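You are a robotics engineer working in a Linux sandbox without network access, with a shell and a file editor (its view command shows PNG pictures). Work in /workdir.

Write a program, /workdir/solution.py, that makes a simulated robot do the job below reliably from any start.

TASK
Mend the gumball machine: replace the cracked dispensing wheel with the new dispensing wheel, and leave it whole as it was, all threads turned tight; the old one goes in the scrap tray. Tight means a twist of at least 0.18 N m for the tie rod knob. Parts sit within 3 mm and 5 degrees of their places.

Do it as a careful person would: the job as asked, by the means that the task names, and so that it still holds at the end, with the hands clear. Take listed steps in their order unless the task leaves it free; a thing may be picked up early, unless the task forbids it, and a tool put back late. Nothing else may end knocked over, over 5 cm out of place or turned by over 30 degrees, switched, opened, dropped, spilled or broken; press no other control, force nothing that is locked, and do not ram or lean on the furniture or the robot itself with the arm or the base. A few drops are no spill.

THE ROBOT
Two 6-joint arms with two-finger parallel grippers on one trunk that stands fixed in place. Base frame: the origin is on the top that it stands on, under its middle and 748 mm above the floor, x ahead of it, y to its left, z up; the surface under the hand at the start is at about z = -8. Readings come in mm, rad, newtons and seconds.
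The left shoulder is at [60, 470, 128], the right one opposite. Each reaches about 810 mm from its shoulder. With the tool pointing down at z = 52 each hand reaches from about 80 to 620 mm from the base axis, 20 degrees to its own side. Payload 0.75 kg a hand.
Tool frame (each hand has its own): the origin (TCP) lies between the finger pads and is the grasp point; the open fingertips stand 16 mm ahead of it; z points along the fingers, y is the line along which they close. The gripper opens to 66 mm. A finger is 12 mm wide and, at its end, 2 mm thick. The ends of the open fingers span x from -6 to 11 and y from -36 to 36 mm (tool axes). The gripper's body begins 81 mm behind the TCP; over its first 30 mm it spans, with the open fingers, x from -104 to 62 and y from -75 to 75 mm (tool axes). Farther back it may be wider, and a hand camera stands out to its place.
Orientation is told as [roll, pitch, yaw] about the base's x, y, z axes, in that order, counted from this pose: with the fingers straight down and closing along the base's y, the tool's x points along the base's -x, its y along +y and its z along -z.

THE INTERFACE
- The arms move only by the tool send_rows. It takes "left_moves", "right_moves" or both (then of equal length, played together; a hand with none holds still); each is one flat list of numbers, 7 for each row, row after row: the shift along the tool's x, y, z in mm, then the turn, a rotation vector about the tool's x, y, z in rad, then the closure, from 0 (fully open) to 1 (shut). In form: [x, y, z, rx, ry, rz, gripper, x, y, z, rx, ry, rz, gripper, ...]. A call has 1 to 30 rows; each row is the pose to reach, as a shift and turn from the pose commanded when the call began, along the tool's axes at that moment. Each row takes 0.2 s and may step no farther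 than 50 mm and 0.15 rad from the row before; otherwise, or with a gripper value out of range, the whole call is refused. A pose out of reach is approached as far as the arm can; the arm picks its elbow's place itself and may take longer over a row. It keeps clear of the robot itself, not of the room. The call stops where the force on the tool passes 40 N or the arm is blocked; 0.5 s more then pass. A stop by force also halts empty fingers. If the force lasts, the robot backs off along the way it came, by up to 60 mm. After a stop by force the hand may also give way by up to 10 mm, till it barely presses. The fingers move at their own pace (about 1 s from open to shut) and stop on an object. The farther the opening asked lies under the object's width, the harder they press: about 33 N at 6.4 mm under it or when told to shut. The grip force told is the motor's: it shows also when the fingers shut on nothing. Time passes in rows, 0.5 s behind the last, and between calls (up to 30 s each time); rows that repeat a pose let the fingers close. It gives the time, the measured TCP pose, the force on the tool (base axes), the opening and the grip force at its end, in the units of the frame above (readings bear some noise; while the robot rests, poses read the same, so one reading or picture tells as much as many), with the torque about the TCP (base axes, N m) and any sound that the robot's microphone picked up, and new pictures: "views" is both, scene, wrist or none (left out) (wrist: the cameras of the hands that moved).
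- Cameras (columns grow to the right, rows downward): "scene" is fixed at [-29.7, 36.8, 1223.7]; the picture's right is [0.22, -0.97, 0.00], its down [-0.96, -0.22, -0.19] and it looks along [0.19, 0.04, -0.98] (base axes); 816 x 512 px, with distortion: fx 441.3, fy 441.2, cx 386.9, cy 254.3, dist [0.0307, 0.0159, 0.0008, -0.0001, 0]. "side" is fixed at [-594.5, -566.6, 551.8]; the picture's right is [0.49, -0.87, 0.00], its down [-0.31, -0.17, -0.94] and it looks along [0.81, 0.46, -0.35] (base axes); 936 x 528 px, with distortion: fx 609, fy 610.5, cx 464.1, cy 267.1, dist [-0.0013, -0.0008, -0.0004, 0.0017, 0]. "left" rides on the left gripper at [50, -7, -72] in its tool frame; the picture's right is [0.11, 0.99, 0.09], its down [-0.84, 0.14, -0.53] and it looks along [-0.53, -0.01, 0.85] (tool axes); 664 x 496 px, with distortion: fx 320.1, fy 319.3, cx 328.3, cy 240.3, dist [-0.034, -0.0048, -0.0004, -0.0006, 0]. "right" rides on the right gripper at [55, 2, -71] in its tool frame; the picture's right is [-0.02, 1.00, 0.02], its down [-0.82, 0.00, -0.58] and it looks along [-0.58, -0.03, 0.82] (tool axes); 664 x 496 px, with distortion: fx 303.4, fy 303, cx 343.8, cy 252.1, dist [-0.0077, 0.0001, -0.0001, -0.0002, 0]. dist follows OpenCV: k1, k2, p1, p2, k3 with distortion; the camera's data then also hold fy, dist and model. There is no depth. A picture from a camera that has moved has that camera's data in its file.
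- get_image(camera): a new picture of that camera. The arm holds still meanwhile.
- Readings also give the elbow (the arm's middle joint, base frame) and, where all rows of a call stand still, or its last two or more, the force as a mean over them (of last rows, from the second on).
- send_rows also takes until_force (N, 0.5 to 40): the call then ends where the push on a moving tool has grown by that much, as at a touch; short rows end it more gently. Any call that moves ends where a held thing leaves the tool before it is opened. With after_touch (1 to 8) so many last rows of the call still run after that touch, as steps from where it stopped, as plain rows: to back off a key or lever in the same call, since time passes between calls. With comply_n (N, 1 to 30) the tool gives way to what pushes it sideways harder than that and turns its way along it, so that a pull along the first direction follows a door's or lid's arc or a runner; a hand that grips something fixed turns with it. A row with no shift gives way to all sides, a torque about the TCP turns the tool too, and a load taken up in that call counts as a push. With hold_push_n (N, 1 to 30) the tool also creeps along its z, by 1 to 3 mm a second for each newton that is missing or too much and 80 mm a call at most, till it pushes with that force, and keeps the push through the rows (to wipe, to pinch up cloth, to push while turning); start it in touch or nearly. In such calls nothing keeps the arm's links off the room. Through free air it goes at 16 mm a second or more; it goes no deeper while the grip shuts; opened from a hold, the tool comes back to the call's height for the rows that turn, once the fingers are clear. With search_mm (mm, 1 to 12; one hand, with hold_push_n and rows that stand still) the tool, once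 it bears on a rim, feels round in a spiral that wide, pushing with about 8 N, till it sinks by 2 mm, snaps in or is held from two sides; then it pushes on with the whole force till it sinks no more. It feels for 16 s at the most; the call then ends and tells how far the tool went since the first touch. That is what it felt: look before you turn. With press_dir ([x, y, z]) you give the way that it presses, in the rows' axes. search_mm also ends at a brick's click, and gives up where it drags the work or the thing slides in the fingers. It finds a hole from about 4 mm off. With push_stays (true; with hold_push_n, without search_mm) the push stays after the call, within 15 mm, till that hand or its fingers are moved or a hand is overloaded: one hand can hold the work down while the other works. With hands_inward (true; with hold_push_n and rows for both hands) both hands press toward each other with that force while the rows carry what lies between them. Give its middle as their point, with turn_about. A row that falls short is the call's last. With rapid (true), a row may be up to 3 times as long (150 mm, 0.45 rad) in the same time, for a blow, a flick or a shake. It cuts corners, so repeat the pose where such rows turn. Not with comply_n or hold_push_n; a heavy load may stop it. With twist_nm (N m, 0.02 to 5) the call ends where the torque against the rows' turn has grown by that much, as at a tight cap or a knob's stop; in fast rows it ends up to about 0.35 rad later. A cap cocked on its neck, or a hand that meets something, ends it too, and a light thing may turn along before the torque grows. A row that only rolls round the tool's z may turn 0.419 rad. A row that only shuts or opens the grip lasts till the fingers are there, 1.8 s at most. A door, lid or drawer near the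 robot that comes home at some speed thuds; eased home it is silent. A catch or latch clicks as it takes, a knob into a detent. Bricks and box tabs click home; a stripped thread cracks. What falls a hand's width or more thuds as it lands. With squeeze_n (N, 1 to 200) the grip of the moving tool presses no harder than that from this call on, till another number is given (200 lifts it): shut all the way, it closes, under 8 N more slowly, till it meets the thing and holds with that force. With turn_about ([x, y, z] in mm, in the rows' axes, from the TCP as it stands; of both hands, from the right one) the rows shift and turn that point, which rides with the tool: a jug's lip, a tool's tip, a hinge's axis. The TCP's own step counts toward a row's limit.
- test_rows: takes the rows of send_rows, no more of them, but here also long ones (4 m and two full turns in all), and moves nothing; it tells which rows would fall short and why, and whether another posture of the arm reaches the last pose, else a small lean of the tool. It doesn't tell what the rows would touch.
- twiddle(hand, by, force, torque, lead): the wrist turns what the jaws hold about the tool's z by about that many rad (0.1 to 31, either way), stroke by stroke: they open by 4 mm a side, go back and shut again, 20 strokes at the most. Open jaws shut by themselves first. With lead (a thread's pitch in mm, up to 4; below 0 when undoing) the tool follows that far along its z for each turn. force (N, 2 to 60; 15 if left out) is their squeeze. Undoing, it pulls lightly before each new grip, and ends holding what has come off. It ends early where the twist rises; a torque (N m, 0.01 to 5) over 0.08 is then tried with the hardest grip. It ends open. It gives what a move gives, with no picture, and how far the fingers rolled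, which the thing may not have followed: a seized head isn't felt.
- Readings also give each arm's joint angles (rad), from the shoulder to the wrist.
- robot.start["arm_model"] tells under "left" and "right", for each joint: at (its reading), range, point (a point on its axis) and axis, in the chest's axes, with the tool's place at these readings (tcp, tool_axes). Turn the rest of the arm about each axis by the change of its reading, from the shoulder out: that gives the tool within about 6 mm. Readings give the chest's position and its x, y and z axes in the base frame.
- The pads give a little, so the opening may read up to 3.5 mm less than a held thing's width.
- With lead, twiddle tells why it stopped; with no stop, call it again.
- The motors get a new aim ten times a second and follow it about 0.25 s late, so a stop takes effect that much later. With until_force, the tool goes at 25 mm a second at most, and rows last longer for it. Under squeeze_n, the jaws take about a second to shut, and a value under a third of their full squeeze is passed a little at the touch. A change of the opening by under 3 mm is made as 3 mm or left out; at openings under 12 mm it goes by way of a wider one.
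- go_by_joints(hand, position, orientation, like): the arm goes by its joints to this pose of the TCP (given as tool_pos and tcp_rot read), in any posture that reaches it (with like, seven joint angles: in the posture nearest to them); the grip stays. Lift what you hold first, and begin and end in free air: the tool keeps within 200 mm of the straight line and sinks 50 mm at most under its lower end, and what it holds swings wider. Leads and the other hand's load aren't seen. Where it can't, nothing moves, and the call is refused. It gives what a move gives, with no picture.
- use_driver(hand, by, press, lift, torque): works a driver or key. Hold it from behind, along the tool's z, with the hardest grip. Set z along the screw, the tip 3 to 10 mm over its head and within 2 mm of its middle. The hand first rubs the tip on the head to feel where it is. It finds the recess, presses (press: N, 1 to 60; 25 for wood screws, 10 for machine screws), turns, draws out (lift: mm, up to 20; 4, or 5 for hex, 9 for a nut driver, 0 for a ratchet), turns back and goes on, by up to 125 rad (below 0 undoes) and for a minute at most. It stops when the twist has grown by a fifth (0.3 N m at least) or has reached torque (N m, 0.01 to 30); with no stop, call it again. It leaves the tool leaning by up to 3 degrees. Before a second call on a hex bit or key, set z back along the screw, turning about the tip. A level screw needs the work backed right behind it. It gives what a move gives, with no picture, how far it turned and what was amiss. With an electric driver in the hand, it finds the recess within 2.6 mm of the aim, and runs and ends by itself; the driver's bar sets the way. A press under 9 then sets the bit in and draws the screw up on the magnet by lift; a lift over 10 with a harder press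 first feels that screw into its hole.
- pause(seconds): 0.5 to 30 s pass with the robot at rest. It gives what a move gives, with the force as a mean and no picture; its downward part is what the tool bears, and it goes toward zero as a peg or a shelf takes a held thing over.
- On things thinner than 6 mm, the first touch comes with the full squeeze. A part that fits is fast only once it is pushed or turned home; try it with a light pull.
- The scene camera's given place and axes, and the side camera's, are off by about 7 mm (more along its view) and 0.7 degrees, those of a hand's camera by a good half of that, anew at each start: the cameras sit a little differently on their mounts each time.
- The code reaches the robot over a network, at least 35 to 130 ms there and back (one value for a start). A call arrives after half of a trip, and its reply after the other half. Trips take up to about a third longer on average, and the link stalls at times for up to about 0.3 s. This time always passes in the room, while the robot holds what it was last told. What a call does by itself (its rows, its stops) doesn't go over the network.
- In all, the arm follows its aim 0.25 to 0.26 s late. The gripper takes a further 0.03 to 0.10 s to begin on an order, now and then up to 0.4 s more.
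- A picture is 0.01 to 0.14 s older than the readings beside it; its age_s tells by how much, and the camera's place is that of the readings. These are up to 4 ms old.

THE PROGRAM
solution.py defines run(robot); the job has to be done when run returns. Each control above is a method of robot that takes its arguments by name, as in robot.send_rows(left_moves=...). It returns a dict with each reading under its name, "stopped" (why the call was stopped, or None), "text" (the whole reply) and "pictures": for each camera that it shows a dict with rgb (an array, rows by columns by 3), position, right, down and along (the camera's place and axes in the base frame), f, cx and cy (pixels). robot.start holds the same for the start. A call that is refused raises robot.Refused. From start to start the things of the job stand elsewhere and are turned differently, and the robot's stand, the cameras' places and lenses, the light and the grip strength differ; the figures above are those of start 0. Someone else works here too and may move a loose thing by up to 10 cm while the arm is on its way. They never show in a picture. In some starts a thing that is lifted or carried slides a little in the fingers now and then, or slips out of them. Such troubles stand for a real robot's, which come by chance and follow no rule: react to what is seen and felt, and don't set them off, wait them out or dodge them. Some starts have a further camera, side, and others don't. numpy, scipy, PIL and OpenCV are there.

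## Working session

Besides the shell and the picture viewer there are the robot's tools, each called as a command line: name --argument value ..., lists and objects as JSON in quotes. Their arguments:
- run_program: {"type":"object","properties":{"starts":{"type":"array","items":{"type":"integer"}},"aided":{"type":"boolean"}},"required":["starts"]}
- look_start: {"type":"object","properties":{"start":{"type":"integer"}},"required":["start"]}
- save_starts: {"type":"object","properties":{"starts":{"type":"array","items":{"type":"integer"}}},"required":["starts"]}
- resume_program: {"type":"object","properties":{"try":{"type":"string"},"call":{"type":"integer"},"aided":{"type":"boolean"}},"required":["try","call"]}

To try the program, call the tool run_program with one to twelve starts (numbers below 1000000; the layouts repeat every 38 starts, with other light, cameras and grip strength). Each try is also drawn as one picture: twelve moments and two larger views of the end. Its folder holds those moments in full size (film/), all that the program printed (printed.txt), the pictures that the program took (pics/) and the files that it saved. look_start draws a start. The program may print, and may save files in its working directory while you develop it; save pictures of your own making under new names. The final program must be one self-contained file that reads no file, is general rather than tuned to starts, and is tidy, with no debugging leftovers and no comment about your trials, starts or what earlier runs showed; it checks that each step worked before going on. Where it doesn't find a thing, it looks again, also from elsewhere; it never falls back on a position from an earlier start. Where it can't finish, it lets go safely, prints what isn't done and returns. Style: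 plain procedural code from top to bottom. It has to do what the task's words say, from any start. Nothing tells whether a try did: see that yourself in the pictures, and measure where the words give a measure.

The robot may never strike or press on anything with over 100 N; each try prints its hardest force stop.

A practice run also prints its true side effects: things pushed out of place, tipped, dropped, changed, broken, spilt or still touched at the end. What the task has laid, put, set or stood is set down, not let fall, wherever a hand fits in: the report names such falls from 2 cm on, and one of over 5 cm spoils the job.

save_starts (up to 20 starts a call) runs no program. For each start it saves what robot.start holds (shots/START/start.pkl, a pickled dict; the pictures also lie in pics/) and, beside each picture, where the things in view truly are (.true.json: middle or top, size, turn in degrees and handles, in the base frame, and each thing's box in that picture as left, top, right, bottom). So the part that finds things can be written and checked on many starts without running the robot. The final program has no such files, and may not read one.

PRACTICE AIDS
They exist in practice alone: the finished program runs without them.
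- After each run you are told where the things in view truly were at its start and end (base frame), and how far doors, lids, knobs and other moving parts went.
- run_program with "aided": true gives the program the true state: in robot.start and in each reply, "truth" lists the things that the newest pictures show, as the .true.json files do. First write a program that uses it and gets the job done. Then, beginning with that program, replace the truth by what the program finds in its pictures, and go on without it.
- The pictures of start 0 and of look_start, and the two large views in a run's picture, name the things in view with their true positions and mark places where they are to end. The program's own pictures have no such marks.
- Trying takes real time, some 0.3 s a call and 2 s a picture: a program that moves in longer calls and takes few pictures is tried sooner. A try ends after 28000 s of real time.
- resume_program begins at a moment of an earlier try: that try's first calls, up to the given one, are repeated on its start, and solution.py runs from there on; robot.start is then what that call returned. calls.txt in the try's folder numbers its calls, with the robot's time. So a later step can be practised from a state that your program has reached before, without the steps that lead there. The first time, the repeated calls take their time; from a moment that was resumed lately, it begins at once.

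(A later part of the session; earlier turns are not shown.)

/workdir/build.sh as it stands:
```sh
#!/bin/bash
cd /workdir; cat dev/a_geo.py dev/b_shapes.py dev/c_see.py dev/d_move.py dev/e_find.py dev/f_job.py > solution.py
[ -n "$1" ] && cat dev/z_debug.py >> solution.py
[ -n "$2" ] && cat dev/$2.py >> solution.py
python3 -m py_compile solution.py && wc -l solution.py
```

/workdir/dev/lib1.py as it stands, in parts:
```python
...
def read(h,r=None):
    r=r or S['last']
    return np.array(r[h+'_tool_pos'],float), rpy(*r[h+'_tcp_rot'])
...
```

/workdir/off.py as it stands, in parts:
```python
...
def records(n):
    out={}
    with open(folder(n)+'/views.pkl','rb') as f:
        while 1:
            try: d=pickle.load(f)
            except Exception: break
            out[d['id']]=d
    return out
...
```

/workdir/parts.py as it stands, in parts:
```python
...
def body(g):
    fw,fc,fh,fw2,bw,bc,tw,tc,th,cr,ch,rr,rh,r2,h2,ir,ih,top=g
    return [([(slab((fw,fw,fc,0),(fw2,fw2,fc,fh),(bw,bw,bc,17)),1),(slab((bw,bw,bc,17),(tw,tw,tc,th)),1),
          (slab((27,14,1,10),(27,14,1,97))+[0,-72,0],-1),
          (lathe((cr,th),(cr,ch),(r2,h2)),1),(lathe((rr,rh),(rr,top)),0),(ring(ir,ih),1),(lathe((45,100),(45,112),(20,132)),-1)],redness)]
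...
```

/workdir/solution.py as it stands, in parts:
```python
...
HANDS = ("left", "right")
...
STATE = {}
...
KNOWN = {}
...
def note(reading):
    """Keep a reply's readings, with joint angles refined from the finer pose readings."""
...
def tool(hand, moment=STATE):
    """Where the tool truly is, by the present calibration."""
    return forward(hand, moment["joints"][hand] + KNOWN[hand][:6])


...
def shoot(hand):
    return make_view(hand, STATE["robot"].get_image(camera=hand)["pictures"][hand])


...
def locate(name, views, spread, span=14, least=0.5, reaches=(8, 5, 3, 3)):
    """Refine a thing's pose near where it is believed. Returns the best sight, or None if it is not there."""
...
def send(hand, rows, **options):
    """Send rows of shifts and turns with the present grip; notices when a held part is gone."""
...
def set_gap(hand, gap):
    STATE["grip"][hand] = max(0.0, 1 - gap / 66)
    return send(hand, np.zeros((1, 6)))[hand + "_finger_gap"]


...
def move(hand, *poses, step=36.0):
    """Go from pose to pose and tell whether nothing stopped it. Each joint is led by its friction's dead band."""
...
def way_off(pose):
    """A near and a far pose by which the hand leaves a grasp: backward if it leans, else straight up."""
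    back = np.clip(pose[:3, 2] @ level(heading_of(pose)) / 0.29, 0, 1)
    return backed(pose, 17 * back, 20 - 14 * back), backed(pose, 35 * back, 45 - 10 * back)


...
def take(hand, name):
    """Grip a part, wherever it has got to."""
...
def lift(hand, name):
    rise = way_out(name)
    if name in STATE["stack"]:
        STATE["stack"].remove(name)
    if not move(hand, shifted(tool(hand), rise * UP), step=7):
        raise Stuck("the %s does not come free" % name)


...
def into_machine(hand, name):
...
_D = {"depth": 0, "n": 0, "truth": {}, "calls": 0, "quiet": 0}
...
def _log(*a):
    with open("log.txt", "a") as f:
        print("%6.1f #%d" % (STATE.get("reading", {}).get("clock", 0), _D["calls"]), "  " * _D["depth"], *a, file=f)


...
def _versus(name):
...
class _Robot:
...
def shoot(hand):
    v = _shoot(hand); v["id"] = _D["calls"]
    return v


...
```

```bash
cd /workdir && sed -n '331,$p' dev/f_job.py; cat dev/z_debug.py
```

```text
def unscrew(hand):
    reach_knob(hand, 0)
    for stroke in range(1, 18):
        grip_knob(hand, min((stroke - 1) * STROKE * LEAD, 8), STROKE / 2)
        roll(hand, -STROKE, -1.5)
        free = stroke > 10 and stroke % 2 and rod_is_free(hand)
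        release_knob(hand)
        if free:
            return leave_knob(hand)
    raise Stuck("the tie rod does not come out of its thread")


def tighten(hand):
    """Turn in small steps till the twist is well over what is asked. Returns the twist reached."""
    grip_knob(hand, 0, -1.2)
    twists = []
    for _ in range(20):
        twists.append(roll(hand, 0.06)[hand + "_torque"][2] - STATE["drag"])
        if len(twists) > 1 and min(twists[-2:]) > 0.32:
            break
    release_knob(hand)
    return np.mean(sorted(twists)[-3:])


def screw_in(hand):
    reach_knob(hand, 8)
    drags = []
    for stroke in range(20):
        grip_knob(hand, max(8 - stroke * STROKE * LEAD, 0), -STROKE / 2)
        reply = roll(hand, STROKE, 1.5, 0.3 if stroke < 6 else 0.15, twist_nm=0.2)
        release_knob(hand)
        if not reply["stopped"]:
            drags.append(reply[hand + "_torque"][2])
        elif len(drags) > 3:
            STATE["drag"] = np.median(drags)
            if tighten(hand) > 0.22:
                break
    else:
        raise Stuck("the tie rod does not come tight")
    leave_knob(hand)
    stack_up(STATE["stack"])
    KNOWN["rod"][2] -= 4
    if check_part(hand, "rod") and KNOWN["rod"][2] - KNOWN["lid"][2] > 50 * KNOWN["rod"][6] + 3:
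        raise Stuck("the knob is tight but does not bear on the lid")


# ---------------------------------------------------------------- the job

def mend(todo):
    """Do the job, striking each stage off todo when it is done."""
    calibrate()
    scale = KNOWN["machine"][6]
    search_table("tray", HANDS[::-1], 1.0)
    fitter = nearer_hand("tray")
    opener = other(fitter)
    search_table("new wheel", [fitter], scale)
    search_table("stand", [opener], scale)
    inspect(opener, "stand", 190, [-0.6, 0.6])

    unscrew(nearer_hand("machine"))
    sight_machine(opener)
    transfer(opener, "rod", into_stand)
    for name in ("lid", "globe"):
        transfer(opener, name, onto_table, find_free_spot(opener, name))
    todo.pop(0)

    inspect(fitter, "tray", 260, [0])
    sight_machine(fitter)
    if not recognize("old wheel", shoot(fitter), [KNOWN["old wheel"][:2]]):
        raise Stuck("the cracked wheel cannot be made out")
    STATE["phase"] = KNOWN["old wheel"][5] - KNOWN["machine"][5]
    transfer(fitter, "old wheel", into_tray)
    todo.pop(0)

    transfer(fitter, "new wheel", into_machine)
    todo.pop(0)

    sight_machine(opener)
    for name in ("globe", "lid", "rod"):
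        transfer(opener, name, into_machine)
    todo.pop(0)

    screw_in(nearer_hand("machine"))
    todo.pop(0)


def put_back(hand):
    """Return a held part to where it was taken from."""
    for name in held_by(hand):
        origin, rise = STATE["origin"]
        put(hand, name, lambda: origin[:3], [origin[5]], [rise - 15], 8)


def let_go(hand):
    """Open shut fingers, having lowered what they hold till something bears it."""
    for name in held_by(hand):
        drop = foot_of(name)[2] - STATE["table"]
        lower(hand, shifted(tool(hand), -drop * UP), np.arange(10, drop, 10))
        let_go_of(name)
    if STATE["grip"][hand] == 1:
        set_gap(hand, STATE["reading"][hand + "_finger_gap"] + 20)


def back_away(hand):
    if clearance(apply(tool(hand), GRIPPER)) < 5:
        leave_knob(hand)


def run(robot):
    KNOWN.clear()
    STATE.update(robot=robot, mount={}, held={}, stack=[], phase=0.0,
                 grip=dict.fromkeys(HANDS, 0.0), lead={hand: np.zeros(6) for hand in HANDS},
                 squint={hand: np.zeros(2) for hand in HANDS})
    load_arms(robot.start)
    for hand in HANDS:
        make_view(hand, robot.start["pictures"][hand])
    todo = ["opening the machine", "scrapping the cracked wheel", "fitting the new wheel", "closing the machine",
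            "tightening the knob"]
    try:
        mend(todo)
        print("The machine is mended.")
    except (Stuck, robot.Refused) as trouble:
        print("Stopped: %s. Not done: %s." % (trouble, ", ".join(todo)))
    for hand in HANDS:
        for step in (put_back, let_go, back_away, rest):
            with contextlib.suppress(Stuck, Slipped, robot.Refused):
                step(hand)


# ================================================================ DEBUG (dev builds only)
import pickle as _pickle, traceback as _tb, copy as _copy, time as _time
np.set_printoptions(precision=2, suppress=True, linewidth=220)
_D = {"depth": 0, "n": 0, "truth": {}, "calls": 0, "quiet": 0}
_TRUE = {"old wheel": "cracked dispensing wheel", "new wheel": "new dispensing wheel", "globe": "machine globe", "lid": "machine lid", "rod": "tie rod knob", "tray": "scrap tray"}
_MID = {"old wheel": 16.4, "new wheel": 16.4, "globe": 60.5, "lid": 14, "rod": -77, "tray": 17}


def _log(*a):
    with open("log.txt", "a") as f:
        print("%6.1f #%d" % (STATE.get("reading", {}).get("clock", 0), _D["calls"]), "  " * _D["depth"], *a, file=f)


def _short(x):
    if isinstance(x, dict):
        return "sight(%.2f n%d)" % (x.get("agreement", -1), x["count"]) if "pairs" in x else "v%s" % x.get("id") if "rgb" in x else "{}"
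    if isinstance(x, np.ndarray) and x.shape == (4, 4):
        return "P%s h%.2f l%.2f" % (x[:3, 3].round(1), heading_of(x), np.arccos(np.clip(-x[2, 2], -1, 1)))
    if isinstance(x, (list, tuple)) and len(x) and isinstance(x[0], dict):
        return ",".join(map(_short, x))
    if isinstance(x, float):
        return "%.2f" % x
    return "" if callable(x) or isinstance(x, (list, tuple)) or (isinstance(x, np.ndarray) and x.size > 9) else str(x)


def _versus(name):
    if name not in KNOWN:
        return ""
    p = np.r_[pack(pose_of(name)), KNOWN[name][6:]]; p[3:6] = np.degrees(p[3:6])
    t = _D["truth"].get(_TRUE.get(name))
    out = "[%.1f %.1f %.1f | %.1f %.1f %.1f | %.3f %.2f %.2f]" % tuple(p)
    if t:
        out += " ERR %s yaw %s tilt %s" % ((apply(scaled_pose(name), _MID[name] * UP) - t["centre"]).round(1), t["yaw"], t.get("tilt"))
    return out


def _wrap(fname, enter=True, thing=None, quiet=False):
    inner = globals()[fname]

    def outer(*a, **k):
        head = "%s(%s)" % (fname, " ".join(map(_short, a)))
        mute = _D["quiet"]
        if enter and not mute:
            _log(head)
        _D["depth"] += enter; _D["quiet"] += quiet
        try:
            r = inner(*a, **k)
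        finally:
            _D["depth"] -= enter; _D["quiet"] -= quiet
        if not mute and (not enter or r is not None):
            _log(fname if enter else head, "->", _short(r), _versus(a[thing]) if thing is not None else _versus("machine") if fname == "watch_machine" else "")
        return r
    globals()[fname] = outer


for _f in "calibrate search sight_machine inspect find_free_spot take find_again lift put transfer recover into_stand onto_table into_tray into_machine unscrew screw_in tighten rod_is_free lower grip_knob travel settle".split():
    if _f in globals():
        _wrap(_f)
_wrap("watch_machine", False, None, True); _wrap("locate", False, 0); _wrap("recognize", False, 0, True)


def _snapshot():
    return _copy.deepcopy({"KNOWN": KNOWN, "STATE": {k: ({a: b for a, b in v.items() if a != "pictures"} if k == "reading" else v) for k, v in STATE.items() if k != "robot"}})


class _Robot:
    def __init__(self, robot):
        self.robot, self.start, self.Refused = robot, robot.start, robot.Refused

    def get_image(self, camera):
        r = self.robot.get_image(camera=camera); _D["calls"] += 1; _D["n"] += 1
        _D["truth"] = {t["name"]: t for t in r.get("truth", [])}
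        p = dict(r["pictures"][camera]); p["rgb"] = cv2.imencode(".jpg", np.ascontiguousarray(p["rgb"]), [1, 97, cv2.IMWRITE_JPEG_SAMPLING_FACTOR, cv2.IMWRITE_JPEG_SAMPLING_FACTOR_444])[1]
        with open("views.pkl", "ab") as f:
            _pickle.dump({"id": _D["calls"], "hand": camera, "pic": p, "truth": _D["truth"], **_snapshot()}, f)
        return r

    def send_rows(self, **k):
        r = self.robot.send_rows(**k); _D["calls"] += 1
        h = "left" if "left_moves" in k else "right"; note(r)
        extra = [l[:200] for l in r["text"].split("\n") if not l.startswith(("left_", "right_", "clock", "chest", "truth")) and "joints allow" not in l]
        _log(". %s n%d %s F%s T%s gap %.1f gf %.0f" % (h[0], len(k[h + "_moves"]) // 7, _short(tool(h)), r[h + "_ft_force"], r[h + "_torque"], r[h + "_finger_gap"], r[h + "_grasp_force"]), "!! %s" % extra if extra else "")
        return r


_shoot = shoot


def shoot(hand):
    v = _shoot(hand); v["id"] = _D["calls"]
    return v


_calibrate = calibrate


def calibrate():
    _calibrate()
    for h in HANDS:
        _log("CAL", h, KNOWN[h] * np.r_[[1e3] * 6, 1, 1, 1, [1e3] * 3])
    _log("CAL machine", _versus("machine"), "lid", _versus("lid"))


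_run = run


def run(robot):
    try:
        _run(_Robot(robot))
    except Exception:
        _log(_tb.format_exc()); print("CRASH", _tb.format_exc()[-400:])
    _log("END cpu %.0f" % _time.process_time())
```

```bash
cd /workdir && cat off.py t4.py; cat lg.sh sl.sh st.py ed.py
```

```text
import pickle,sys,json,glob,time,copy
def src(*n):
    for f in n: exec(compile(open(f'/workdir/dev/{f}.py').read(),f,'exec'),globals())
src('a_geo','b_shapes','c_see','d_move','e_find','f_job')
np.set_printoptions(precision=2,suppress=True,linewidth=200)
U=np.r_[[1e3]*6,1,1,1,[1e3]*3]
def shot(s): return pickle.load(open(f'/workdir/shots/{s}/start.pkl','rb'))
def truths(s): return {t['name']:t for f in glob.glob(f'/workdir/shots/{s}/pics/*.true.json') for t in json.load(open(f))['things']}
def folder(n): return glob.glob('/workdir/runs/%03d_*'%n)[0] if isinstance(n,int) else '/workdir/runs/'+n
def records(n):
    out={}
    with open(folder(n)+'/views.pkl','rb') as f:
        while 1:
            try: d=pickle.load(f)
            except Exception: break
            out[d['id']]=d
    return out
def restore(d):
    KNOWN.clear(); KNOWN.update(copy.deepcopy(d['KNOWN'])); STATE.update(copy.deepcopy(d['STATE']))
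    p=dict(d['pic']); p['rgb']=cv2.imdecode(p['rgb'],1); v=make_view(d['hand'],p); v['id']=d['id']; return v
def draw(view,names=(),k=1,gamma=.75):
    im=cv2.resize((255*(view['rgb']/255.)**gamma).astype(np.uint8),None,fx=k,fy=k,interpolation=cv2.INTER_CUBIC)
    for name in names:
        sp,n=outline(view,name,4)
        if len(sp):
            for p in project(view,apply(to_camera(view,name),sp)): cv2.circle(im,tuple(((p+.5)*k*8-4).astype(int)),7,(0,255,0),-1,cv2.LINE_AA,3)
    return im
def sheet(ims,cols,w,out='/workdir/pics/c.png',labels=None):
    h=w*ims[0].shape[0]//ims[0].shape[1]; W=np.zeros((h*-(-len(ims)//cols),w*cols,3),np.uint8)
    for i,im in enumerate(ims):
        t=cv2.resize(im,(w,h),interpolation=cv2.INTER_AREA if im.shape[1]>w else cv2.INTER_CUBIC)
        if labels: cv2.putText(t,str(labels[i]),(3,14),0,.45,(255,255,0),1,cv2.LINE_AA)
        W[i//cols*h:i//cols*h+h,i%cols*w:i%cols*w+w]=t
    cv2.imwrite(out,W[...,::-1])
if __name__=='__main__':
    # off.py RUN cols width id[:name,name] ...
    R=records(int(sys.argv[1]) if sys.argv[1].isdigit() else sys.argv[1]); ims=[]
    for a in sys.argv[4:]:
        i,_,names=a.partition(':'); ims.append(draw(restore(R[int(i)]),[n.replace('_',' ') for n in names.split(',') if n]))
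    sheet(ims,int(sys.argv[2]),int(sys.argv[3]),labels=sys.argv[4:])
from off import *
R=records('021_start6'); v=restore(R[152]); pr={'rod':(KNOWN['rod'].copy(),[6,6,4,.06,.06])}
for reach,span in ((12,20),(8,0),(5,0),(3,0)):
    s=match(v,'rod',reach,span); tip=s['pairs'][:,2]<-149.9
    print(reach,len(s['pairs']),misfit(s)[tip].round(1),s['pairs'][tip,4].round(1))
    if span: adjust([s],pr,40); print('   ',misfit(s)[tip].round(1))
    adjust([s],pr,reach/2.5); print('   ',misfit(s)[tip].round(1),KNOWN['rod'][:5]-pr['rod'][0][:5])
sheet([draw(v,['rod'],3)[500:1250,600:1400]],1,800)
#!/bin/bash
# lg.sh RUNFOLDERGLOB : short log
grep -v "^ *[0-9.]* #[0-9]* *\. " /workdir/runs/$1/log.txt | grep -v "travel(\|settle(\|watch_machine\|grip_knob\|whole machine" | cut -c1-${2:-200}
#!/bin/bash
# sl.sh RUN from to : full log between call numbers
awk -v a=$2 -v b=$3 '{n=substr($2,2)+0; if(n>=a&&n<=b) {$1=""; print}}' /workdir/runs/$1/log.txt | sed 's/  */ /g; s/, /,/g' | cut -c1-${4:-170}
import sys,re,glob
# stat.py RUNNO : one compact block per start
for d in sorted(glob.glob('/workdir/runs/%03d_*'%int(sys.argv[1])),key=lambda d:int(d.split('start')[1])):
    L=open(d+'/log.txt').read().split('\n'); out=[]; fmax=0; low=1
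    for l in L:
        m=re.search(r'F\[(.*?)\]',l)
        if m: fmax=max(fmax,sum(float(x)**2 for x in m[1].split(','))**.5)
        m=re.search(r'(into_\w+|onto_table|take|recover|search|find_again)\((?:left|right)? ?([a-z ]+)',l)
        if m: out.append({'into_stand':'S','onto_table':'T','into_tray':'Y','into_machine':'M','take':' '+m[2][:3]+':','recover':'SLIP','search':'?'+m[2][0],'find_again':'AGAIN'}[m[1]])
        m=re.search(r'lower -> (\S+)',l)
        if m: out.append('(%.0f)'%float(m[1]))
        m=re.search(r'tighten -> (\S+)',l)
        if m: out.append(' tight'+m[1])
        m=re.search(r'rod_is_free -> (\S+)',l)
        if m: out.append(' free' if m[1]=='True' else ' notfree')
        m=re.search(r'(locate|recognize)\(([a-z ]+) v(\d+).*-> (None|sight\((\S+))',l)
        if m and (m[4]=='None' or float(m[5])<.68): out.append('<%s#%s %s>'%(m[2][:3],m[3],m[5] or 'x'))
        if '!!' in l and 'twist' not in l and 'left the tool' not in l and 'torque' not in l: out.append('!!'+l.split('!!')[1][:50])
        if 'Traceback' in l: out.append('CRASH')
    print(d.split('start')[1],'t'+L[-2].split()[0],'F%.0f'%fmax,''.join(out))
def sub(f,a,b,n=1):
    p='/workdir/dev/%s.py'%f; s=open(p).read(); assert s.count(a)==n,(f,s.count(a),a[:70]); open(p,'w').write(s.replace(a,b))
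def fn(f,name,new):
    """replace a whole top-level function"""
    import re
    p='/workdir/dev/%s.py'%f; s=open(p).read()
    m=re.search(r'^def %s\(.*?(?=\n\n\n\S|\Z)'%name,s,re.S|re.M); assert m,name
    end=m.end(); new=new.strip('\n')
    if not new: s=s[:m.start()]+s[end+3:]
    else: s=s[:m.start()]+new+('\n' if end==len(s) else '')+s[end:]
    open(p,'w').write(s)
```

```bash
cd /workdir && ./lg.sh 021_start23 200 | grep -n "" | sed -n 1,20p; grep -n "new wheel" runs/021_start23/log.txt | cut -c1-230
```

```text
1:   0.0 #0  calibrate()
2:  13.0 #7    search -> sight(0.82 n60) 
3:  16.0 #10    search -> sight(0.97 n71) 
4:  51.0 #34  CAL left [ 18.4   -6.44  -2.48 -78.2  -14.57  39.71   1.98  -2.06  -0.76   1.66  -0.21   1.28]
5:  51.0 #34  CAL right [-33.2  -15.32   3.57  63.65  34.29  -6.81   1.88  -1.65  -1.18  -3.42   0.47  -3.19]
6:  51.0 #34  CAL machine [208.3 67.4 -1.1 | 0.0 0.0 -12.4 | 0.850 1.00 1.00] lid [208.3 67.4 186.1 | 0.0 0.0 -12.4 | 0.850 1.00 1.00] ERR [ 1.3 -2.6 -0. ] yaw -102.0 tilt 0
7:  51.0 #34  search(tray )
8:  51.0 #35    recognize(tray v35) -> sight(0.97 n86) [216.8 -198.5 -1.1 | 0.0 0.0 79.3 | 0.979 0.98 1.01] ERR [-2.2 -3.5 -0.3] yaw -100.0 tilt 0
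9:  54.0 #37    locate(tray v37  20) -> sight(0.93 n95) [216.7 -198.7 -1.1 | 0.0 0.0 79.1 | 0.978 0.98 1.02] ERR [-2.3 -3.7 -0.1] yaw -100.0 tilt 0
10:  54.0 #37  search -> sight(0.93 n95) 
11:  54.0 #37  search(new wheel )
12:  55.9 #39    recognize(new wheel v39) -> sight(0.93 n56) [41.3 -128.1 -1.0 | 0.0 0.0 30.5 | 0.850 1.00 1.00] ERR [ 1.3 -1.1  2. ] yaw -88.0 tilt 0
13:  58.3 #41    locate(new wheel v41  20) -> sight(0.89 n57) [41.0 -127.4 -0.8 | 0.0 0.0 30.7 | 0.850 1.00 1.00] ERR [ 1.  -0.4  2.2] yaw -88.0 tilt 0
14:  58.3 #41  search -> sight(0.89 n57) 
15:  58.3 #41  search(stand )
16:  59.7 #43    recognize(stand v43) -> sight(1.00 n72) [256.0 369.9 -1.1 | 0.0 0.0 -5.5 | 0.860 1.00 0.99]
17:  63.6 #45    locate(stand v45  20) -> sight(1.00 n51) [256.9 369.8 -1.1 | 0.0 0.0 -5.4 | 0.861 1.00 0.98]
18:  63.6 #45  search -> sight(1.00 n51) 
19:  63.6 #45  inspect(left stand 190 )
20:  69.5 #49    locate(stand v47,v49  28 0.60) -> sight(1.00 n90) [257.3 370.2 -1.1 | 0.0 0.0 -5.3 | 0.861 1.00 0.97]
64:  54.0 #37  search(new wheel )
67:  55.9 #39    recognize(new wheel v39) -> sight(0.93 n56) [41.3 -128.1 -1.0 | 0.0 0.0 30.5 | 0.850 1.00 1.00] ERR [ 1.3 -1.1  2. ] yaw -88.0 tilt 0
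70:  58.3 #41    locate(new wheel v41  20) -> sight(0.89 n57) [41.0 -127.4 -0.8 | 0.0 0.0 30.7 | 0.850 1.00 1.00] ERR [ 1.  -0.4  2.2] yaw -88.0 tilt 0
420: 357.8 #275  transfer(right new wheel )
421: 357.8 #275    take(right new wheel)
424: 361.2 #277      recognize(new wheel v277 ) -> sight(0.98 n170) [40.9 -128.7 -2.1 | 0.0 0.0 30.7 | 0.850 1.00 1.00] ERR [ 0.9 -1.7  0.9] yaw -88.0 tilt 0
430: 365.7 #280    lift(right new wheel)
432: 366.9 #281    into_machine(right new wheel)
433: 366.9 #281      put(right new wheel  [0.41 2.5  4.6 ]  3.50 )
436: 370.9 #283        locate(new wheel v283  20 0.35 ) -> sight(0.86 n171) [213.1 74.8 131.2 | 0.1 0.5 23.3 | 0.850 1.00 1.00] ERR [ 1.2 -1.2  3.2] yaw -96.0 tilt 1
455: 386.2 #299      locate(new wheel v299  20) -> sight(0.95 n143) [213.1 72.3 79.3 | 0.0 -0.2 29.2 | 0.850 1.00 1.00] ERR [ 1.  -2.7  3.2] yaw -90.0 tilt 0
457: 386.2 #299    take(right new wheel)
460: 388.7 #301      recognize(new wheel v301 ) -> sight(0.96 n157) [213.6 72.1 79.4 | 0.0 0.0 29.2 | 0.850 1.00 1.00] ERR [ 1.6 -2.9  3.3] yaw -90.0 tilt 0
466: 393.2 #304    lift(right new wheel)
468: 395.2 #305    into_machine(right new wheel)
469: 395.2 #305      put(right new wheel  [0.41 2.5  4.6 ]  3.50 )
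472: 396.6 #307        locate(new wheel v307  20 0.35 ) -> sight(0.88 n181) [217.4 74.2 126.1 | -0.1 -0.1 23.2 | 0.850 1.00 1.00] ERR [ 1.4 -0.8  3. ] yaw -96.0 tilt 0
494: 413.9 #326      locate(new wheel v326  20) -> sight(0.96 n138) [213.9 71.9 78.9 | 0.0 -0.2 19.8 | 0.850 1.00 1.00] ERR [ 1.8 -2.1  2.8] yaw -99.0 tilt 0
496: 413.9 #326    take(right new wheel)
499: 415.8 #328      recognize(new wheel v328 ) -> sight(0.95 n154) [214.1 71.6 79.3 | 0.0 0.0 19.8 | 0.850 1.00 1.00] ERR [ 2.1 -2.4  3.2] yaw -99.0 tilt 0
508: 422.6 #334    lift(right new wheel)
510: 424.6 #335    into_machine(right new wheel)
511: 424.6 #335      put(right new wheel  [0.41 2.5  4.6 ]  3.50 )
514: 425.8 #337        locate(new wheel v337  20 0.35 ) -> sight(0.92 n183) [214.4 75.6 129.6 | 0.2 -0.2 24.5 | 0.850 1.00 1.00] ERR [ 1.4 -1.5  2.6] yaw -94.0 tilt 0
536: 443.4 #356      locate(new wheel v356  20) -> sight(0.94 n143) [213.7 72.1 79.1 | 0.0 -0.3 19.4 | 0.850 1.00 1.00] ERR [ 1.6 -1.9  3. ] yaw -99.0 tilt 0
538: 443.4 #356    take(right new wheel)
541: 445.2 #358      recognize(new wheel v358 ) -> sight(0.95 n149) [213.7 71.7 79.3 | 0.0 0.0 19.5 | 0.850 1.00 1.00] ERR [ 1.7 -2.3  3.3] yaw -99.0 tilt 0
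551: 452.9 #365    lift(right new wheel)
553: 454.9 #366    into_machine(right new wheel)
554: 454.9 #366      put(right new wheel  [0.41 2.5  4.6 ]  3.50 )
557: 456.1 #368        locate(new wheel v368  20 0.35 ) -> sight(0.90 n187) [216.3 75.6 132.4 | 0.4 -0.3 23.4 | 0.850 1.00 1.00] ERR [ 2.3 -1.4  3.3] yaw -95.0 tilt 1
577: 472.5 #385      locate(new wheel v385  20) -> sight(0.96 n148) [214.2 72.1 79.2 | 0.1 -0.2 20.8 | 0.850 1.00 1.00] ERR [ 2.1 -1.9  3.1] yaw -98.0 tilt 0
```

```bash
cd /workdir && ./sl.sh 021_start23 276 326 150
```

```text
 #276 . r n9 P[ 27.2 -155.6 68.2] h1.02 l0.31 F[-0.1,1.1,3.1] T[-0.04,0.0,0.01] gap 48.0 gf 0
 #277 recognize(new wheel v277 ) -> sight(0.98 n170) [40.9 -128.7 -2.1 | 0.0 0.0 30.7 | 0.850 1.00 1.00] ERR [ 0.9 -1.7 0.9] yaw -88.0 tilt 0
 #277 settle(right P[ 32.6 -142.5 35.4] h1.03 l0.30 2.00)
 #278 . r n5 P[ 32. -141.5 34.4] h1.03 l0.30 F[0.1,0.9,2.8] T[-0.08,-0.02,-0.01] gap 48.0 gf 0
 #278 settle(right P[ 41.4 -128. 29.4] h1.03 l0.30 1.10 5.00)
 #279 . r n4 P[ 41. -128.1 28.7] h1.04 l0.30 F[0.0,-3.5,-0.2] T[-0.04,-0.02,-0.04] gap 48.0 gf 0
 #280 . r n1 P[ 40.5 -126.6 28.9] h1.03 l0.30 F[-0.7,-2.5,0.4] T[-0.07,-0.09,-0.03] gap 25.7 gf 32
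 #280 lift(right new wheel)
 #281 . r n3 P[ 41.5 -128.2 39.1] h1.03 l0.29 F[-0.3,-0.2,-3.4] T[0.06,0.02,-0.03] gap 25.7 gf 32
 #281 into_machine(right new wheel)
 #281 put(right new wheel [0.41 2.5 4.6 ] 3.50 )
 #281 travel(right P[214. 75.1 156.3] h0.91 l0.30)
 #282 . r n17 P[213.8 75.2 161.9] h0.91 l0.30 F[0.3,4.5,3.2] T[-0.07,0.04,0.08] gap 25.7 gf 32
 #283 locate(new wheel v283 20 0.35 ) -> sight(0.86 n171) [213.1 74.8 131.2 | 0.1 0.5 23.3 | 0.850 1.00 1.00] ERR [ 1.2 -1.2 3.2] yaw -96.0 tilt 1
 #284 watch_machine(left 4) -> sight(0.80 n60) [214.1 72.9 -1.0 | 0.0 0.0 -6.4 | 0.850 1.00 1.00]
 #284 settle(right P[214.5 73.3 148. ] h0.91 l0.30 0.80 5.00 [ 9.72 0.03 29.1 ])
 #285 . r n3 P[213.6 73.6 143.9] h0.91 l0.29 F[1.1,6.2,1.6] T[-0.09,0.02,0.04] gap 25.7 gf 32
 #286 . r n1 P[215.1 73.3 143.5] h0.91 l0.30 F[1.4,6.1,0.0] T[0.02,-0.04,0.06] gap 25.7 gf 32
 #287 . r n1 P[214.9 73.4 145.8] h0.91 l0.30 F[0.0,1.6,-2.0] T[-0.06,-0.07,0.02] gap 25.7 gf 32
 #287 lower(right P[214.5 73.3 108.7] h0.91 l0.30 )
 #288 . r n2 P[215. 73.1 142.5] h0.90 l0.30 F[1.4,8.4,1.2] T[-0.11,0.02,0.05] gap 25.7 gf 32
 #289 . r n2 P[214.8 73.4 135.2] h0.91 l0.31 F[0.7,4.6,0.9] T[-0.09,0.06,0.01] gap 25.7 gf 32
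 #290 . r n2 P[214.4 73.1 131.8] h0.91 l0.31 F[1.0,5.0,1.6] T[0.0,0.01,-0.03] gap 25.7 gf 31
 #291 . r n2 P[214.2 73. 124.6] h0.91 l0.31 F[1.5,6.5,3.1] T[0.04,0.03,0.02] gap 25.7 gf 32
 #292 . r n2 P[214.4 73. 119.4] h0.91 l0.31 F[1.1,4.7,3.0] T[0.01,0.0,0.01] gap 25.7 gf 32
 #293 . r n2 P[214.1 73. 113.5] h0.91 l0.30 F[1.2,5.2,2.4] T[-0.05,0.05,0.08] gap 25.7 gf 32
 #294 . r n2 P[214.4 73. 109.8] h0.91 l0.30 F[-0.2,3.4,4.4] T[-0.07,0.15,-0.01] gap 25.7 gf 32
 #295 . r n2 P[214.5 72.9 109.7] h0.91 l0.31 F[-1.5,2.3,13.2] T[-0.34,0.02,-0.05] gap 25.7 gf 32
 #296 . r n1 P[214.4 73. 109.6] h0.91 l0.31 F[0.8,1.4,4.3] T[0.19,0.25,0.02] gap 25.7 gf 32
 #296 lower -> 1.00
 #297 . r n1 P[213.8 71.6 109.1] h0.92 l0.30 F[-0.5,-0.3,0.6] T[0.0,0.02,0.03] gap 47.7 gf 0
 #298 . r n8 P[193.2 42.6 136.5] h0.92 l0.29 F[3.1,6.9,0.4] T[0.07,0.03,0.06] gap 47.7 gf 0
 #299 locate(new wheel v299 20) -> sight(0.95 n143) [213.1 72.3 79.3 | 0.0 -0.2 29.2 | 0.850 1.00 1.00] ERR [ 1. -2.7 3.2] yaw -90.0 tilt 0
 #299 into_machine -> False
 #299 take(right new wheel)
 #299 travel(right P[203.7 39.4 145.7] h1.30 l0.30)
 #300 . r n6 P[202.6 38.6 149.5] h1.29 l0.30 F[-0.4,1.7,1.6] T[-0.05,0.04,-0.08] gap 47.7 gf 0
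 #301 recognize(new wheel v301 ) -> sight(0.96 n157) [213.6 72.1 79.4 | 0.0 0.0 29.2 | 0.850 1.00 1.00] ERR [ 1.6 -2.9 3.3] yaw -90.0 tilt 0
 #301 settle(right P[209.2 56.5 116.8] h1.30 l0.30 2.00)
 #302 . r n5 P[208.1 56.3 116.4] h1.30 l0.30 F[-2.2,-7.0,-0.6] T[-0.08,0.0,-0.07] gap 47.7 gf 0
 #302 settle(right P[213.8 72.9 110.8] h1.30 l0.30 1.10 5.00)
 #303 . r n4 P[213.7 73.3 109.3] h1.30 l0.30 F[-3.6,-8.0,-1.6] T[0.04,-0.05,-0.04] gap 47.7 gf 0
 #304 . r n1 P[214.6 75.1 109.9] h1.30 l0.31 F[-0.8,0.2,0.7] T[-0.08,0.0,0.05] gap 25.1 gf 32
 #304 lift(right new wheel)
 #305 . r n7 P[214.1 74.3 149.5] h1.30 l0.29 F[-0.7,0.8,-3.0] T[-0.01,0.08,0.07] gap 25.1 gf 32
 #305 into_machine(right new wheel)
 #305 put(right new wheel [0.41 2.5 4.6 ] 3.50 )
 #305 travel(right P[215.5 75.8 155.9] h1.20 l0.31)
 #306 . r n4 P[217.9 75.1 156.6] h1.20 l0.30 F[3.0,9.4,1.0] T[-0.05,0.02,0.03] gap 25.1 gf 32
 #307 locate(new wheel v307 20 0.35 ) -> sight(0.88 n181) [217.4 74.2 126.1 | -0.1 -0.1 23.2 | 0.850 1.00 1.00] ERR [ 1.4 -0.8 3. ] yaw -96.0 tilt 0
 #308 watch_machine(left 4) -> sight(0.82 n56) [214.1 72.9 -1.0 | 0.0 0.0 -6.4 | 0.850 1.00 1.00]
 #308 settle(right P[214.6 73.8 147.9] h1.20 l0.30 0.80 5.00 [10.06 -0.01 28.85])
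 #309 . r n2 P[213.7 74.6 146.9] h1.20 l0.31 F[2.9,9.9,1.4] T[-0.07,0.03,0.07] gap 25.1 gf 32
 #310 . r n1 P[213.6 74.1 147.3] h1.20 l0.31 F[2.9,9.7,-0.3] T[-0.09,-0.02,0.03] gap 25.1 gf 32
 #311 . r n1 P[213.6 73.4 146.9] h1.20 l0.30 F[-0.7,2.4,-2.5] T[-0.02,-0.01,-0.05] gap 25.1 gf 32
 #312 . r n1 P[214.2 73.1 149.7] h1.20 l0.30 F[-1.0,-1.3,-2.6] T[0.08,0.05,0.03] gap 25.1 gf 32
 #313 . r n1 P[214.8 73.8 150.1] h1.20 l0.31 F[-0.7,-0.6,0.8] T[0.04,0.0,0.0] gap 25.1 gf 32
 #314 . r n1 P[215. 74.3 149.8] h1.20 l0.31 F[0.2,3.5,1.6] T[-0.11,0.01,0.02] gap 25.1 gf 32
 #314 lower(right P[214.6 73.8 108.6] h1.20 l0.30 )
 #315 . r n2 P[216. 72.9 145.4] h1.19 l0.31 F[0.8,2.3,2.2] T[-0.1,-0.03,0.04] gap 25.1 gf 32
 #316 . r n2 P[214.1 74. 141.9] h1.20 l0.31 F[-0.2,1.7,2.4] T[-0.04,0.0,-0.07] gap 25.1 gf 32
 #317 . r n2 P[215. 73.3 135. ] h1.20 l0.30 F[-0.4,2.0,2.4] T[-0.02,0.02,-0.04] gap 25.1 gf 33
 #318 . r n2 P[214.3 73.6 128.4] h1.20 l0.30 F[0.2,3.7,1.6] T[0.0,0.07,-0.11] gap 25.1 gf 32
 #319 . r n2 P[214.6 73.6 123.1] h1.19 l0.30 F[1.3,2.6,1.8] T[-0.02,0.05,0.07] gap 25.1 gf 32
 #320 . r n2 P[213.9 73.7 116.7] h1.19 l0.30 F[1.7,3.1,2.5] T[-0.03,-0.03,-0.05] gap 25.1 gf 32
 #321 . r n2 P[214.5 73.6 109.6] h1.20 l0.30 F[-0.4,1.4,3.4] T[-0.1,0.02,-0.08] gap 25.1 gf 32
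 #322 . r n2 P[214.6 74. 109.5] h1.20 l0.32 F[1.3,2.2,10.6] T[-0.37,0.03,-0.04] gap 25.1 gf 32
 #323 . r n1 P[214.2 73.7 109.6] h1.20 l0.31 F[0.1,2.2,3.5] T[0.13,-0.13,-0.02] gap 25.1 gf 32
 #323 lower -> 0.90
 #324 . r n1 P[214.6 72.7 109.4] h1.20 l0.31 F[0.5,-0.1,0.4] T[0.05,0.0,0.05] gap 47.1 gf 0
 #325 . r n8 P[202.7 39.6 137.8] h1.20 l0.30 F[1.4,6.8,0.0] T[0.08,0.0,0.05] gap 47.1 gf 0
 #326 locate(new wheel v326 20) -> sight(0.96 n138) [213.9 71.9 78.9 | 0.0 -0.2 19.8 | 0.850 1.00 1.00] ERR [ 1.8 -2.1 2.8] yaw -99.0 tilt 0
 #326 into_machine -> False
 #326 take(right new wheel)
 #326 travel(right P[204.5 39. 145.3] h1.29 l0.30)
```

```bash
cd /workdir && python3 off.py 021_start23 2 664 283:new_wheel 299:new_wheel 307 326
```

```text
(no output)
```

View /workdir/pics/c.png

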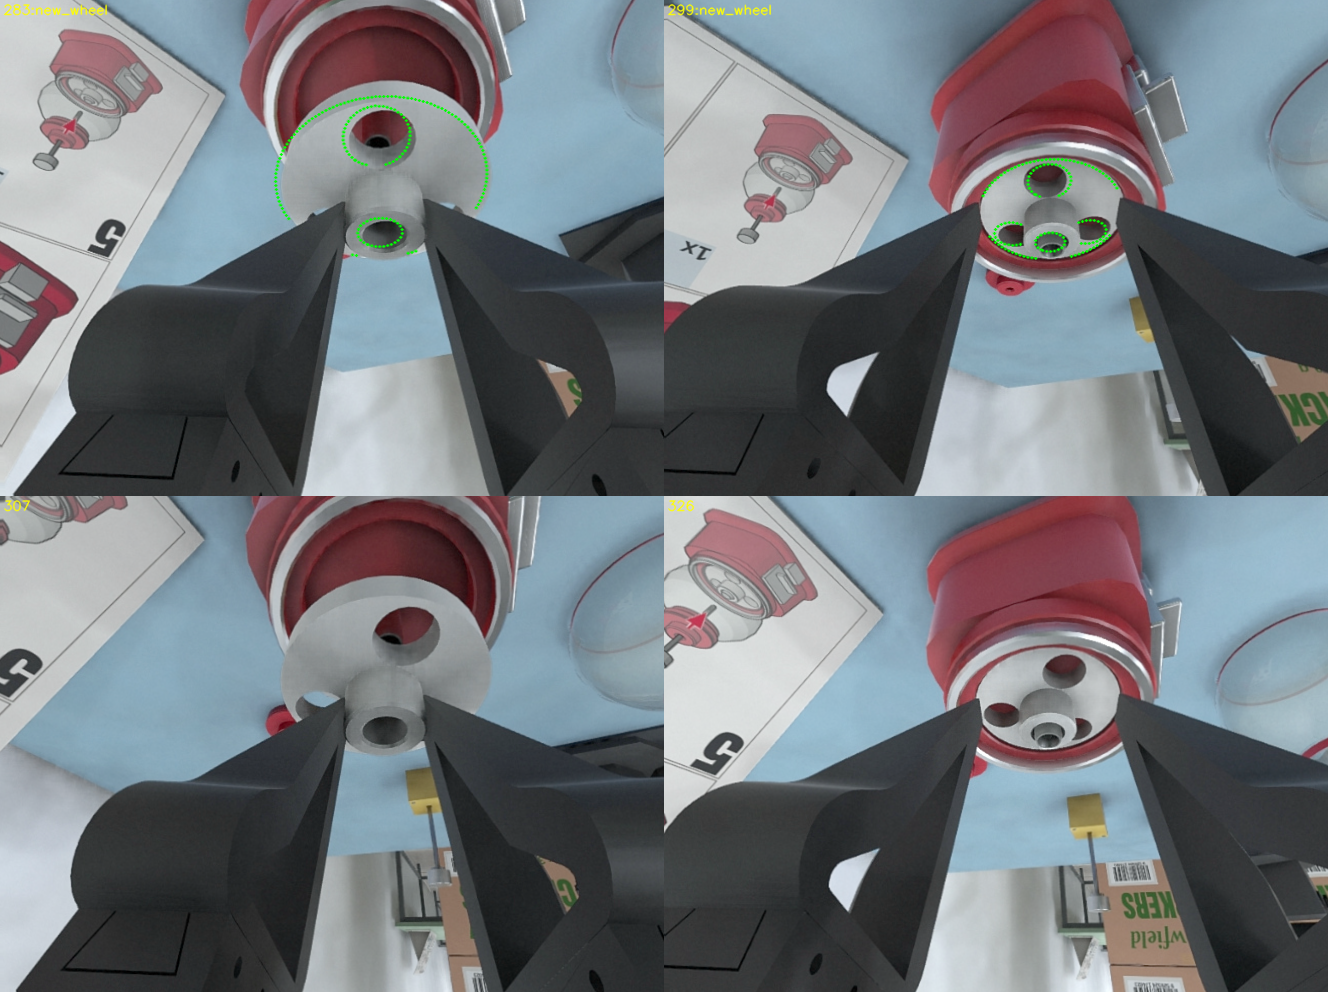

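```bash
cd /workdir && cat dev/x1.py; sed -n 280,300p runs/021_start23/calls.txt | cut -c1-220; for r in runs/02[01]_*; do echo $r; grep -A40 "into_machine(.* new wheel" $r/log.txt | grep "locate(new wheel" | sed 's/.*sight//' | awk '{print $9, $(NF-2)}' | tr '\n' ';'; echo; done
```

```text
def mend(todo):
    R = STATE["robot"].robot
    hand = "right"
    overlook(hand, 1.3)

    def test(*poses):
        undo = np.linalg.inv(tool(hand))
        rows = [float(v) for p in poses for v in (*(undo @ p)[:3, 3], *turn_vector((undo @ p)[:3, :3]), 0.2)]
        return R.test_rows(right_moves=rows)
    for r in (300, 150):
        rep = test(frame(shoulder(hand) * [1, 1, 0] + r * level(1.5) + 200 * UP, hand_axes(1.5, .3)), frame(shoulder(hand) * [1, 1, 0] + r * level(1.5) + 25 * UP, hand_axes(1.5, .3)))
        _log({k: v for k, v in rep.items()})
    for bearing in (1.0, 1.57, 1.9):
        for twist, lean in ((0, .3), (0, 0), (0, -.25), (.75, 0), (1.5, .3), (-1.5, .3), (1.5, 0)):
            lo, hi = 100, 260
            for _ in range(5):
                r = (lo + hi) / 2
                pose = frame(shoulder(hand) * [1, 1, 0] + r * level(bearing) + 25 * UP, hand_axes(bearing + twist, lean))
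                t = test(shifted(pose, 80 * level(bearing) + 50 * UP), pose)["text"]
                if "short by" in t or "would meet" in t:
                    lo = r
                else:
                    hi = r
            _log("base", bearing, twist, lean, hi, round(clearance(apply(pose, GRIPPER)), 1))
    for place in ((0, -60), (40, -60), (60, -30)):
        for twist, lean in ((0, .3), (0, 0), (.75, 0.3), (-.75, 0.3), (-1.5, .3)):
            lo, hi = 0, 128
            for _ in range(5):
                r = (lo + hi) / 2
                pose = frame([place[0], place[1] - r, 25], hand_axes(1.6 + twist, lean))
                t = test(shifted(pose, np.array([30, -100, 50])), pose)["text"]
                if "short by" in t or "would meet" in t:
                    lo = r
                else:
                    hi = r
            _log("mast", place, twist, lean, hi, round(clearance(apply(pose, GRIPPER)), 1))
280 365.7 s send_rows
281 366.9 s send_rows
282 370.9 s send_rows
283 371.0 s get_image
284 371.1 s get_image
285 372.4 s send_rows
286 373.2 s send_rows
287 374.1 s send_rows
288 375.1 s send_rows
289 376.1 s send_rows
290 377.1 s send_rows
291 378.1 s send_rows
292 379.1 s send_rows
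293 380.1 s send_rows
294 381.1 s send_rows
295 382.1 s send_rows
296 382.9 s send_rows
297 384.0 s send_rows
298 386.2 s send_rows
299 386.3 s get_image
300 388.7 s send_rows
runs/020_start14
17.8 138.0;22.3 143.0;21.5 142.0;19.6 140.0;
runs/020_start17
31.3 -89.0;30.9 -90.0;
runs/020_start20
31.8 -89.0;32.2 -88.0;
runs/020_start23
37.1 -82.0;35.3 -84.0;
runs/020_start3

runs/020_start31
32.2 33.0;26.6 28.0;34.3 35.0;29.4 30.0;
runs/020_start5
-82.5 -83.0;-82.9 -84.0;-81.9 -83.0;
runs/020_start6
14.0 15.0;13.7 14.0;
runs/021_start23
23.3 -96.0;29.2 -90.0;23.2 -96.0;19.8 -99.0;24.5 -94.0;19.4 -99.0;23.4 -95.0;20.8 -98.0;
runs/021_start3
-23.8 -143.0;-24.2 -144.0;
runs/021_start31

runs/021_start6
15.8 16.0;16.8 17.0;
```

```bash
cd /workdir && cat > resume.py <<'EOF'
# resume.py RUN id body : builds solution.py (debug) whose mend() restores the snapshot of picture call id and runs dev/body.py's trial()
import sys,pickle,base64,subprocess,zlib
import off
d=off.records(sys.argv[1])[int(sys.argv[2])]
S=dict(d['STATE']); S.pop('reading'); S.pop('joints')
blob=base64.b64encode(zlib.compress(pickle.dumps((d['KNOWN'],S)))).decode()
open('/workdir/dev/xr.py','w').write(open('/workdir/dev/%s.py'%sys.argv[3]).read()+'''

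def mend(todo):
    import base64, zlib
    K, S = _pickle.loads(zlib.decompress(base64.b64decode("%s")))
    KNOWN.update(K); STATE.update(S); _D["calls"] = %d
    trial(todo)


_make_view = make_view


def run(robot):
    KNOWN.clear()
    r = _Robot(robot)
    STATE.update(robot=r, mount={}, held={}, stack=[], phase=0.0, grip=dict.fromkeys(HANDS, 0.0), lead={hand: np.zeros(6) for hand in HANDS}, squint={hand: np.zeros(2) for hand in HANDS})
    start = dict(robot.start)
    try:
        import base64, zlib
        STATE["arm"] = _pickle.loads(zlib.decompress(base64.b64decode("%s")))[1]["arm"]
        note(start)
        mend([""] * 6)
    except Exception:
        _log(_tb.format_exc()); print("CRASH", _tb.format_exc()[-400:])
    _log("END")
'''%(blob,int(sys.argv[4]) if len(sys.argv)>4 else int(sys.argv[2]),blob))
subprocess.run(['/workdir/build.sh','debug','xr'])
EOF
cat > dev/x2.py <<'EOF'

def _peek(tag):
    v = shoot("right"); b = KNOWN["new wheel"].copy(); _D["quiet"] += 1
    locate("new wheel", [v], [5, 5, 3, 0.05, 0.05, 0.2], 20, .3); _D["quiet"] -= 1
    _log("PEEK", _D["var"], tag, _versus("new wheel")); KNOWN["new wheel"] = b


def withdraw(hand):
    _peek("before")
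    if _D["var"] == "B":
        send(hand, np.zeros((3, 6)), squeeze_n=2)
        _peek("soft")
    if _D["var"] == "C":
        send(hand, np.zeros((4, 6)))
        _peek("still")
        set_gap(hand, STATE["width"] - 1)
        _peek("soft")
        set_gap(hand, STATE["width"] + 3)
        _peek("ajar")
    set_gap(hand, STATE["width"] + 22)
    if _D["var"] == "B":
        send(hand, np.zeros((1, 6)), squeeze_n=200)
    _peek("open")
    move(hand, *way_off(tool(hand)), step=8)
    _peek("away")


def trial(todo):
    for var in "ABCABCABC":
        _D["var"] = var
        take("right", "new wheel"); lift("right", "new wheel"); into_machine("right", "new wheel")
EOF
python3 resume.py 021_start23 299 x2
```

```text
1509 solution.py
```

resume_program --try "021_start23" --call 299 --aided true

```text
start 23: the program ran to its end; ended at 648 s after 284 calls; force stops 0; side effects: none; picture: runs/022_start23/film.png
truly, at the start (base frame, mm): new dispensing wheel middle [40.0, -127.0, 11.0], turned -88.0 degrees; machine globe middle [207.0, 70.0, 141.0], turned -102.0 degrees; machine lid middle [207.0, 70.0, 198.0], turned -102.0 degrees; tie rod knob middle [207.0, 70.0, 163.0], turned -102.0 degrees; cracked dispensing wheel middle [206.0, 70.0, 90.0], turned -102.0 degrees; gum scrap top [219.0, -195.0, 1.0], turned -100.0 degrees; machine leaflet middle [427.0, -163.0, 126.0], turned -84.0 degrees; machine body middle [202.0, 71.0, 52.0], turned -102.0 degrees; scrap tray middle [219.0, -195.0, 16.0], turned -100.0 degrees
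truly, at the end (base frame, mm): new dispensing wheel middle [211.0, 75.0, 90.0], turned -117.0 degrees; machine globe middle [57.0, 180.0, 49.0], turned -119.0 degrees; machine lid middle [360.0, 204.0, 9.0], turned -69.0 degrees; tie rod knob middle [255.0, 375.0, 72.0], turned 131.0 degrees; cracked dispensing wheel middle [218.0, -193.0, 15.0], turned -108.0 degrees; gum scrap top [219.0, -195.0, 1.0], turned -100.0 degrees; machine body middle [208.0, 76.0, 52.0], turned -96.0 degrees; scrap tray middle [219.0, -195.0, 16.0], turned -100.0 degrees; machine leaflet middle [427.0, -163.0, 126.0], turned -84.0 degrees
```

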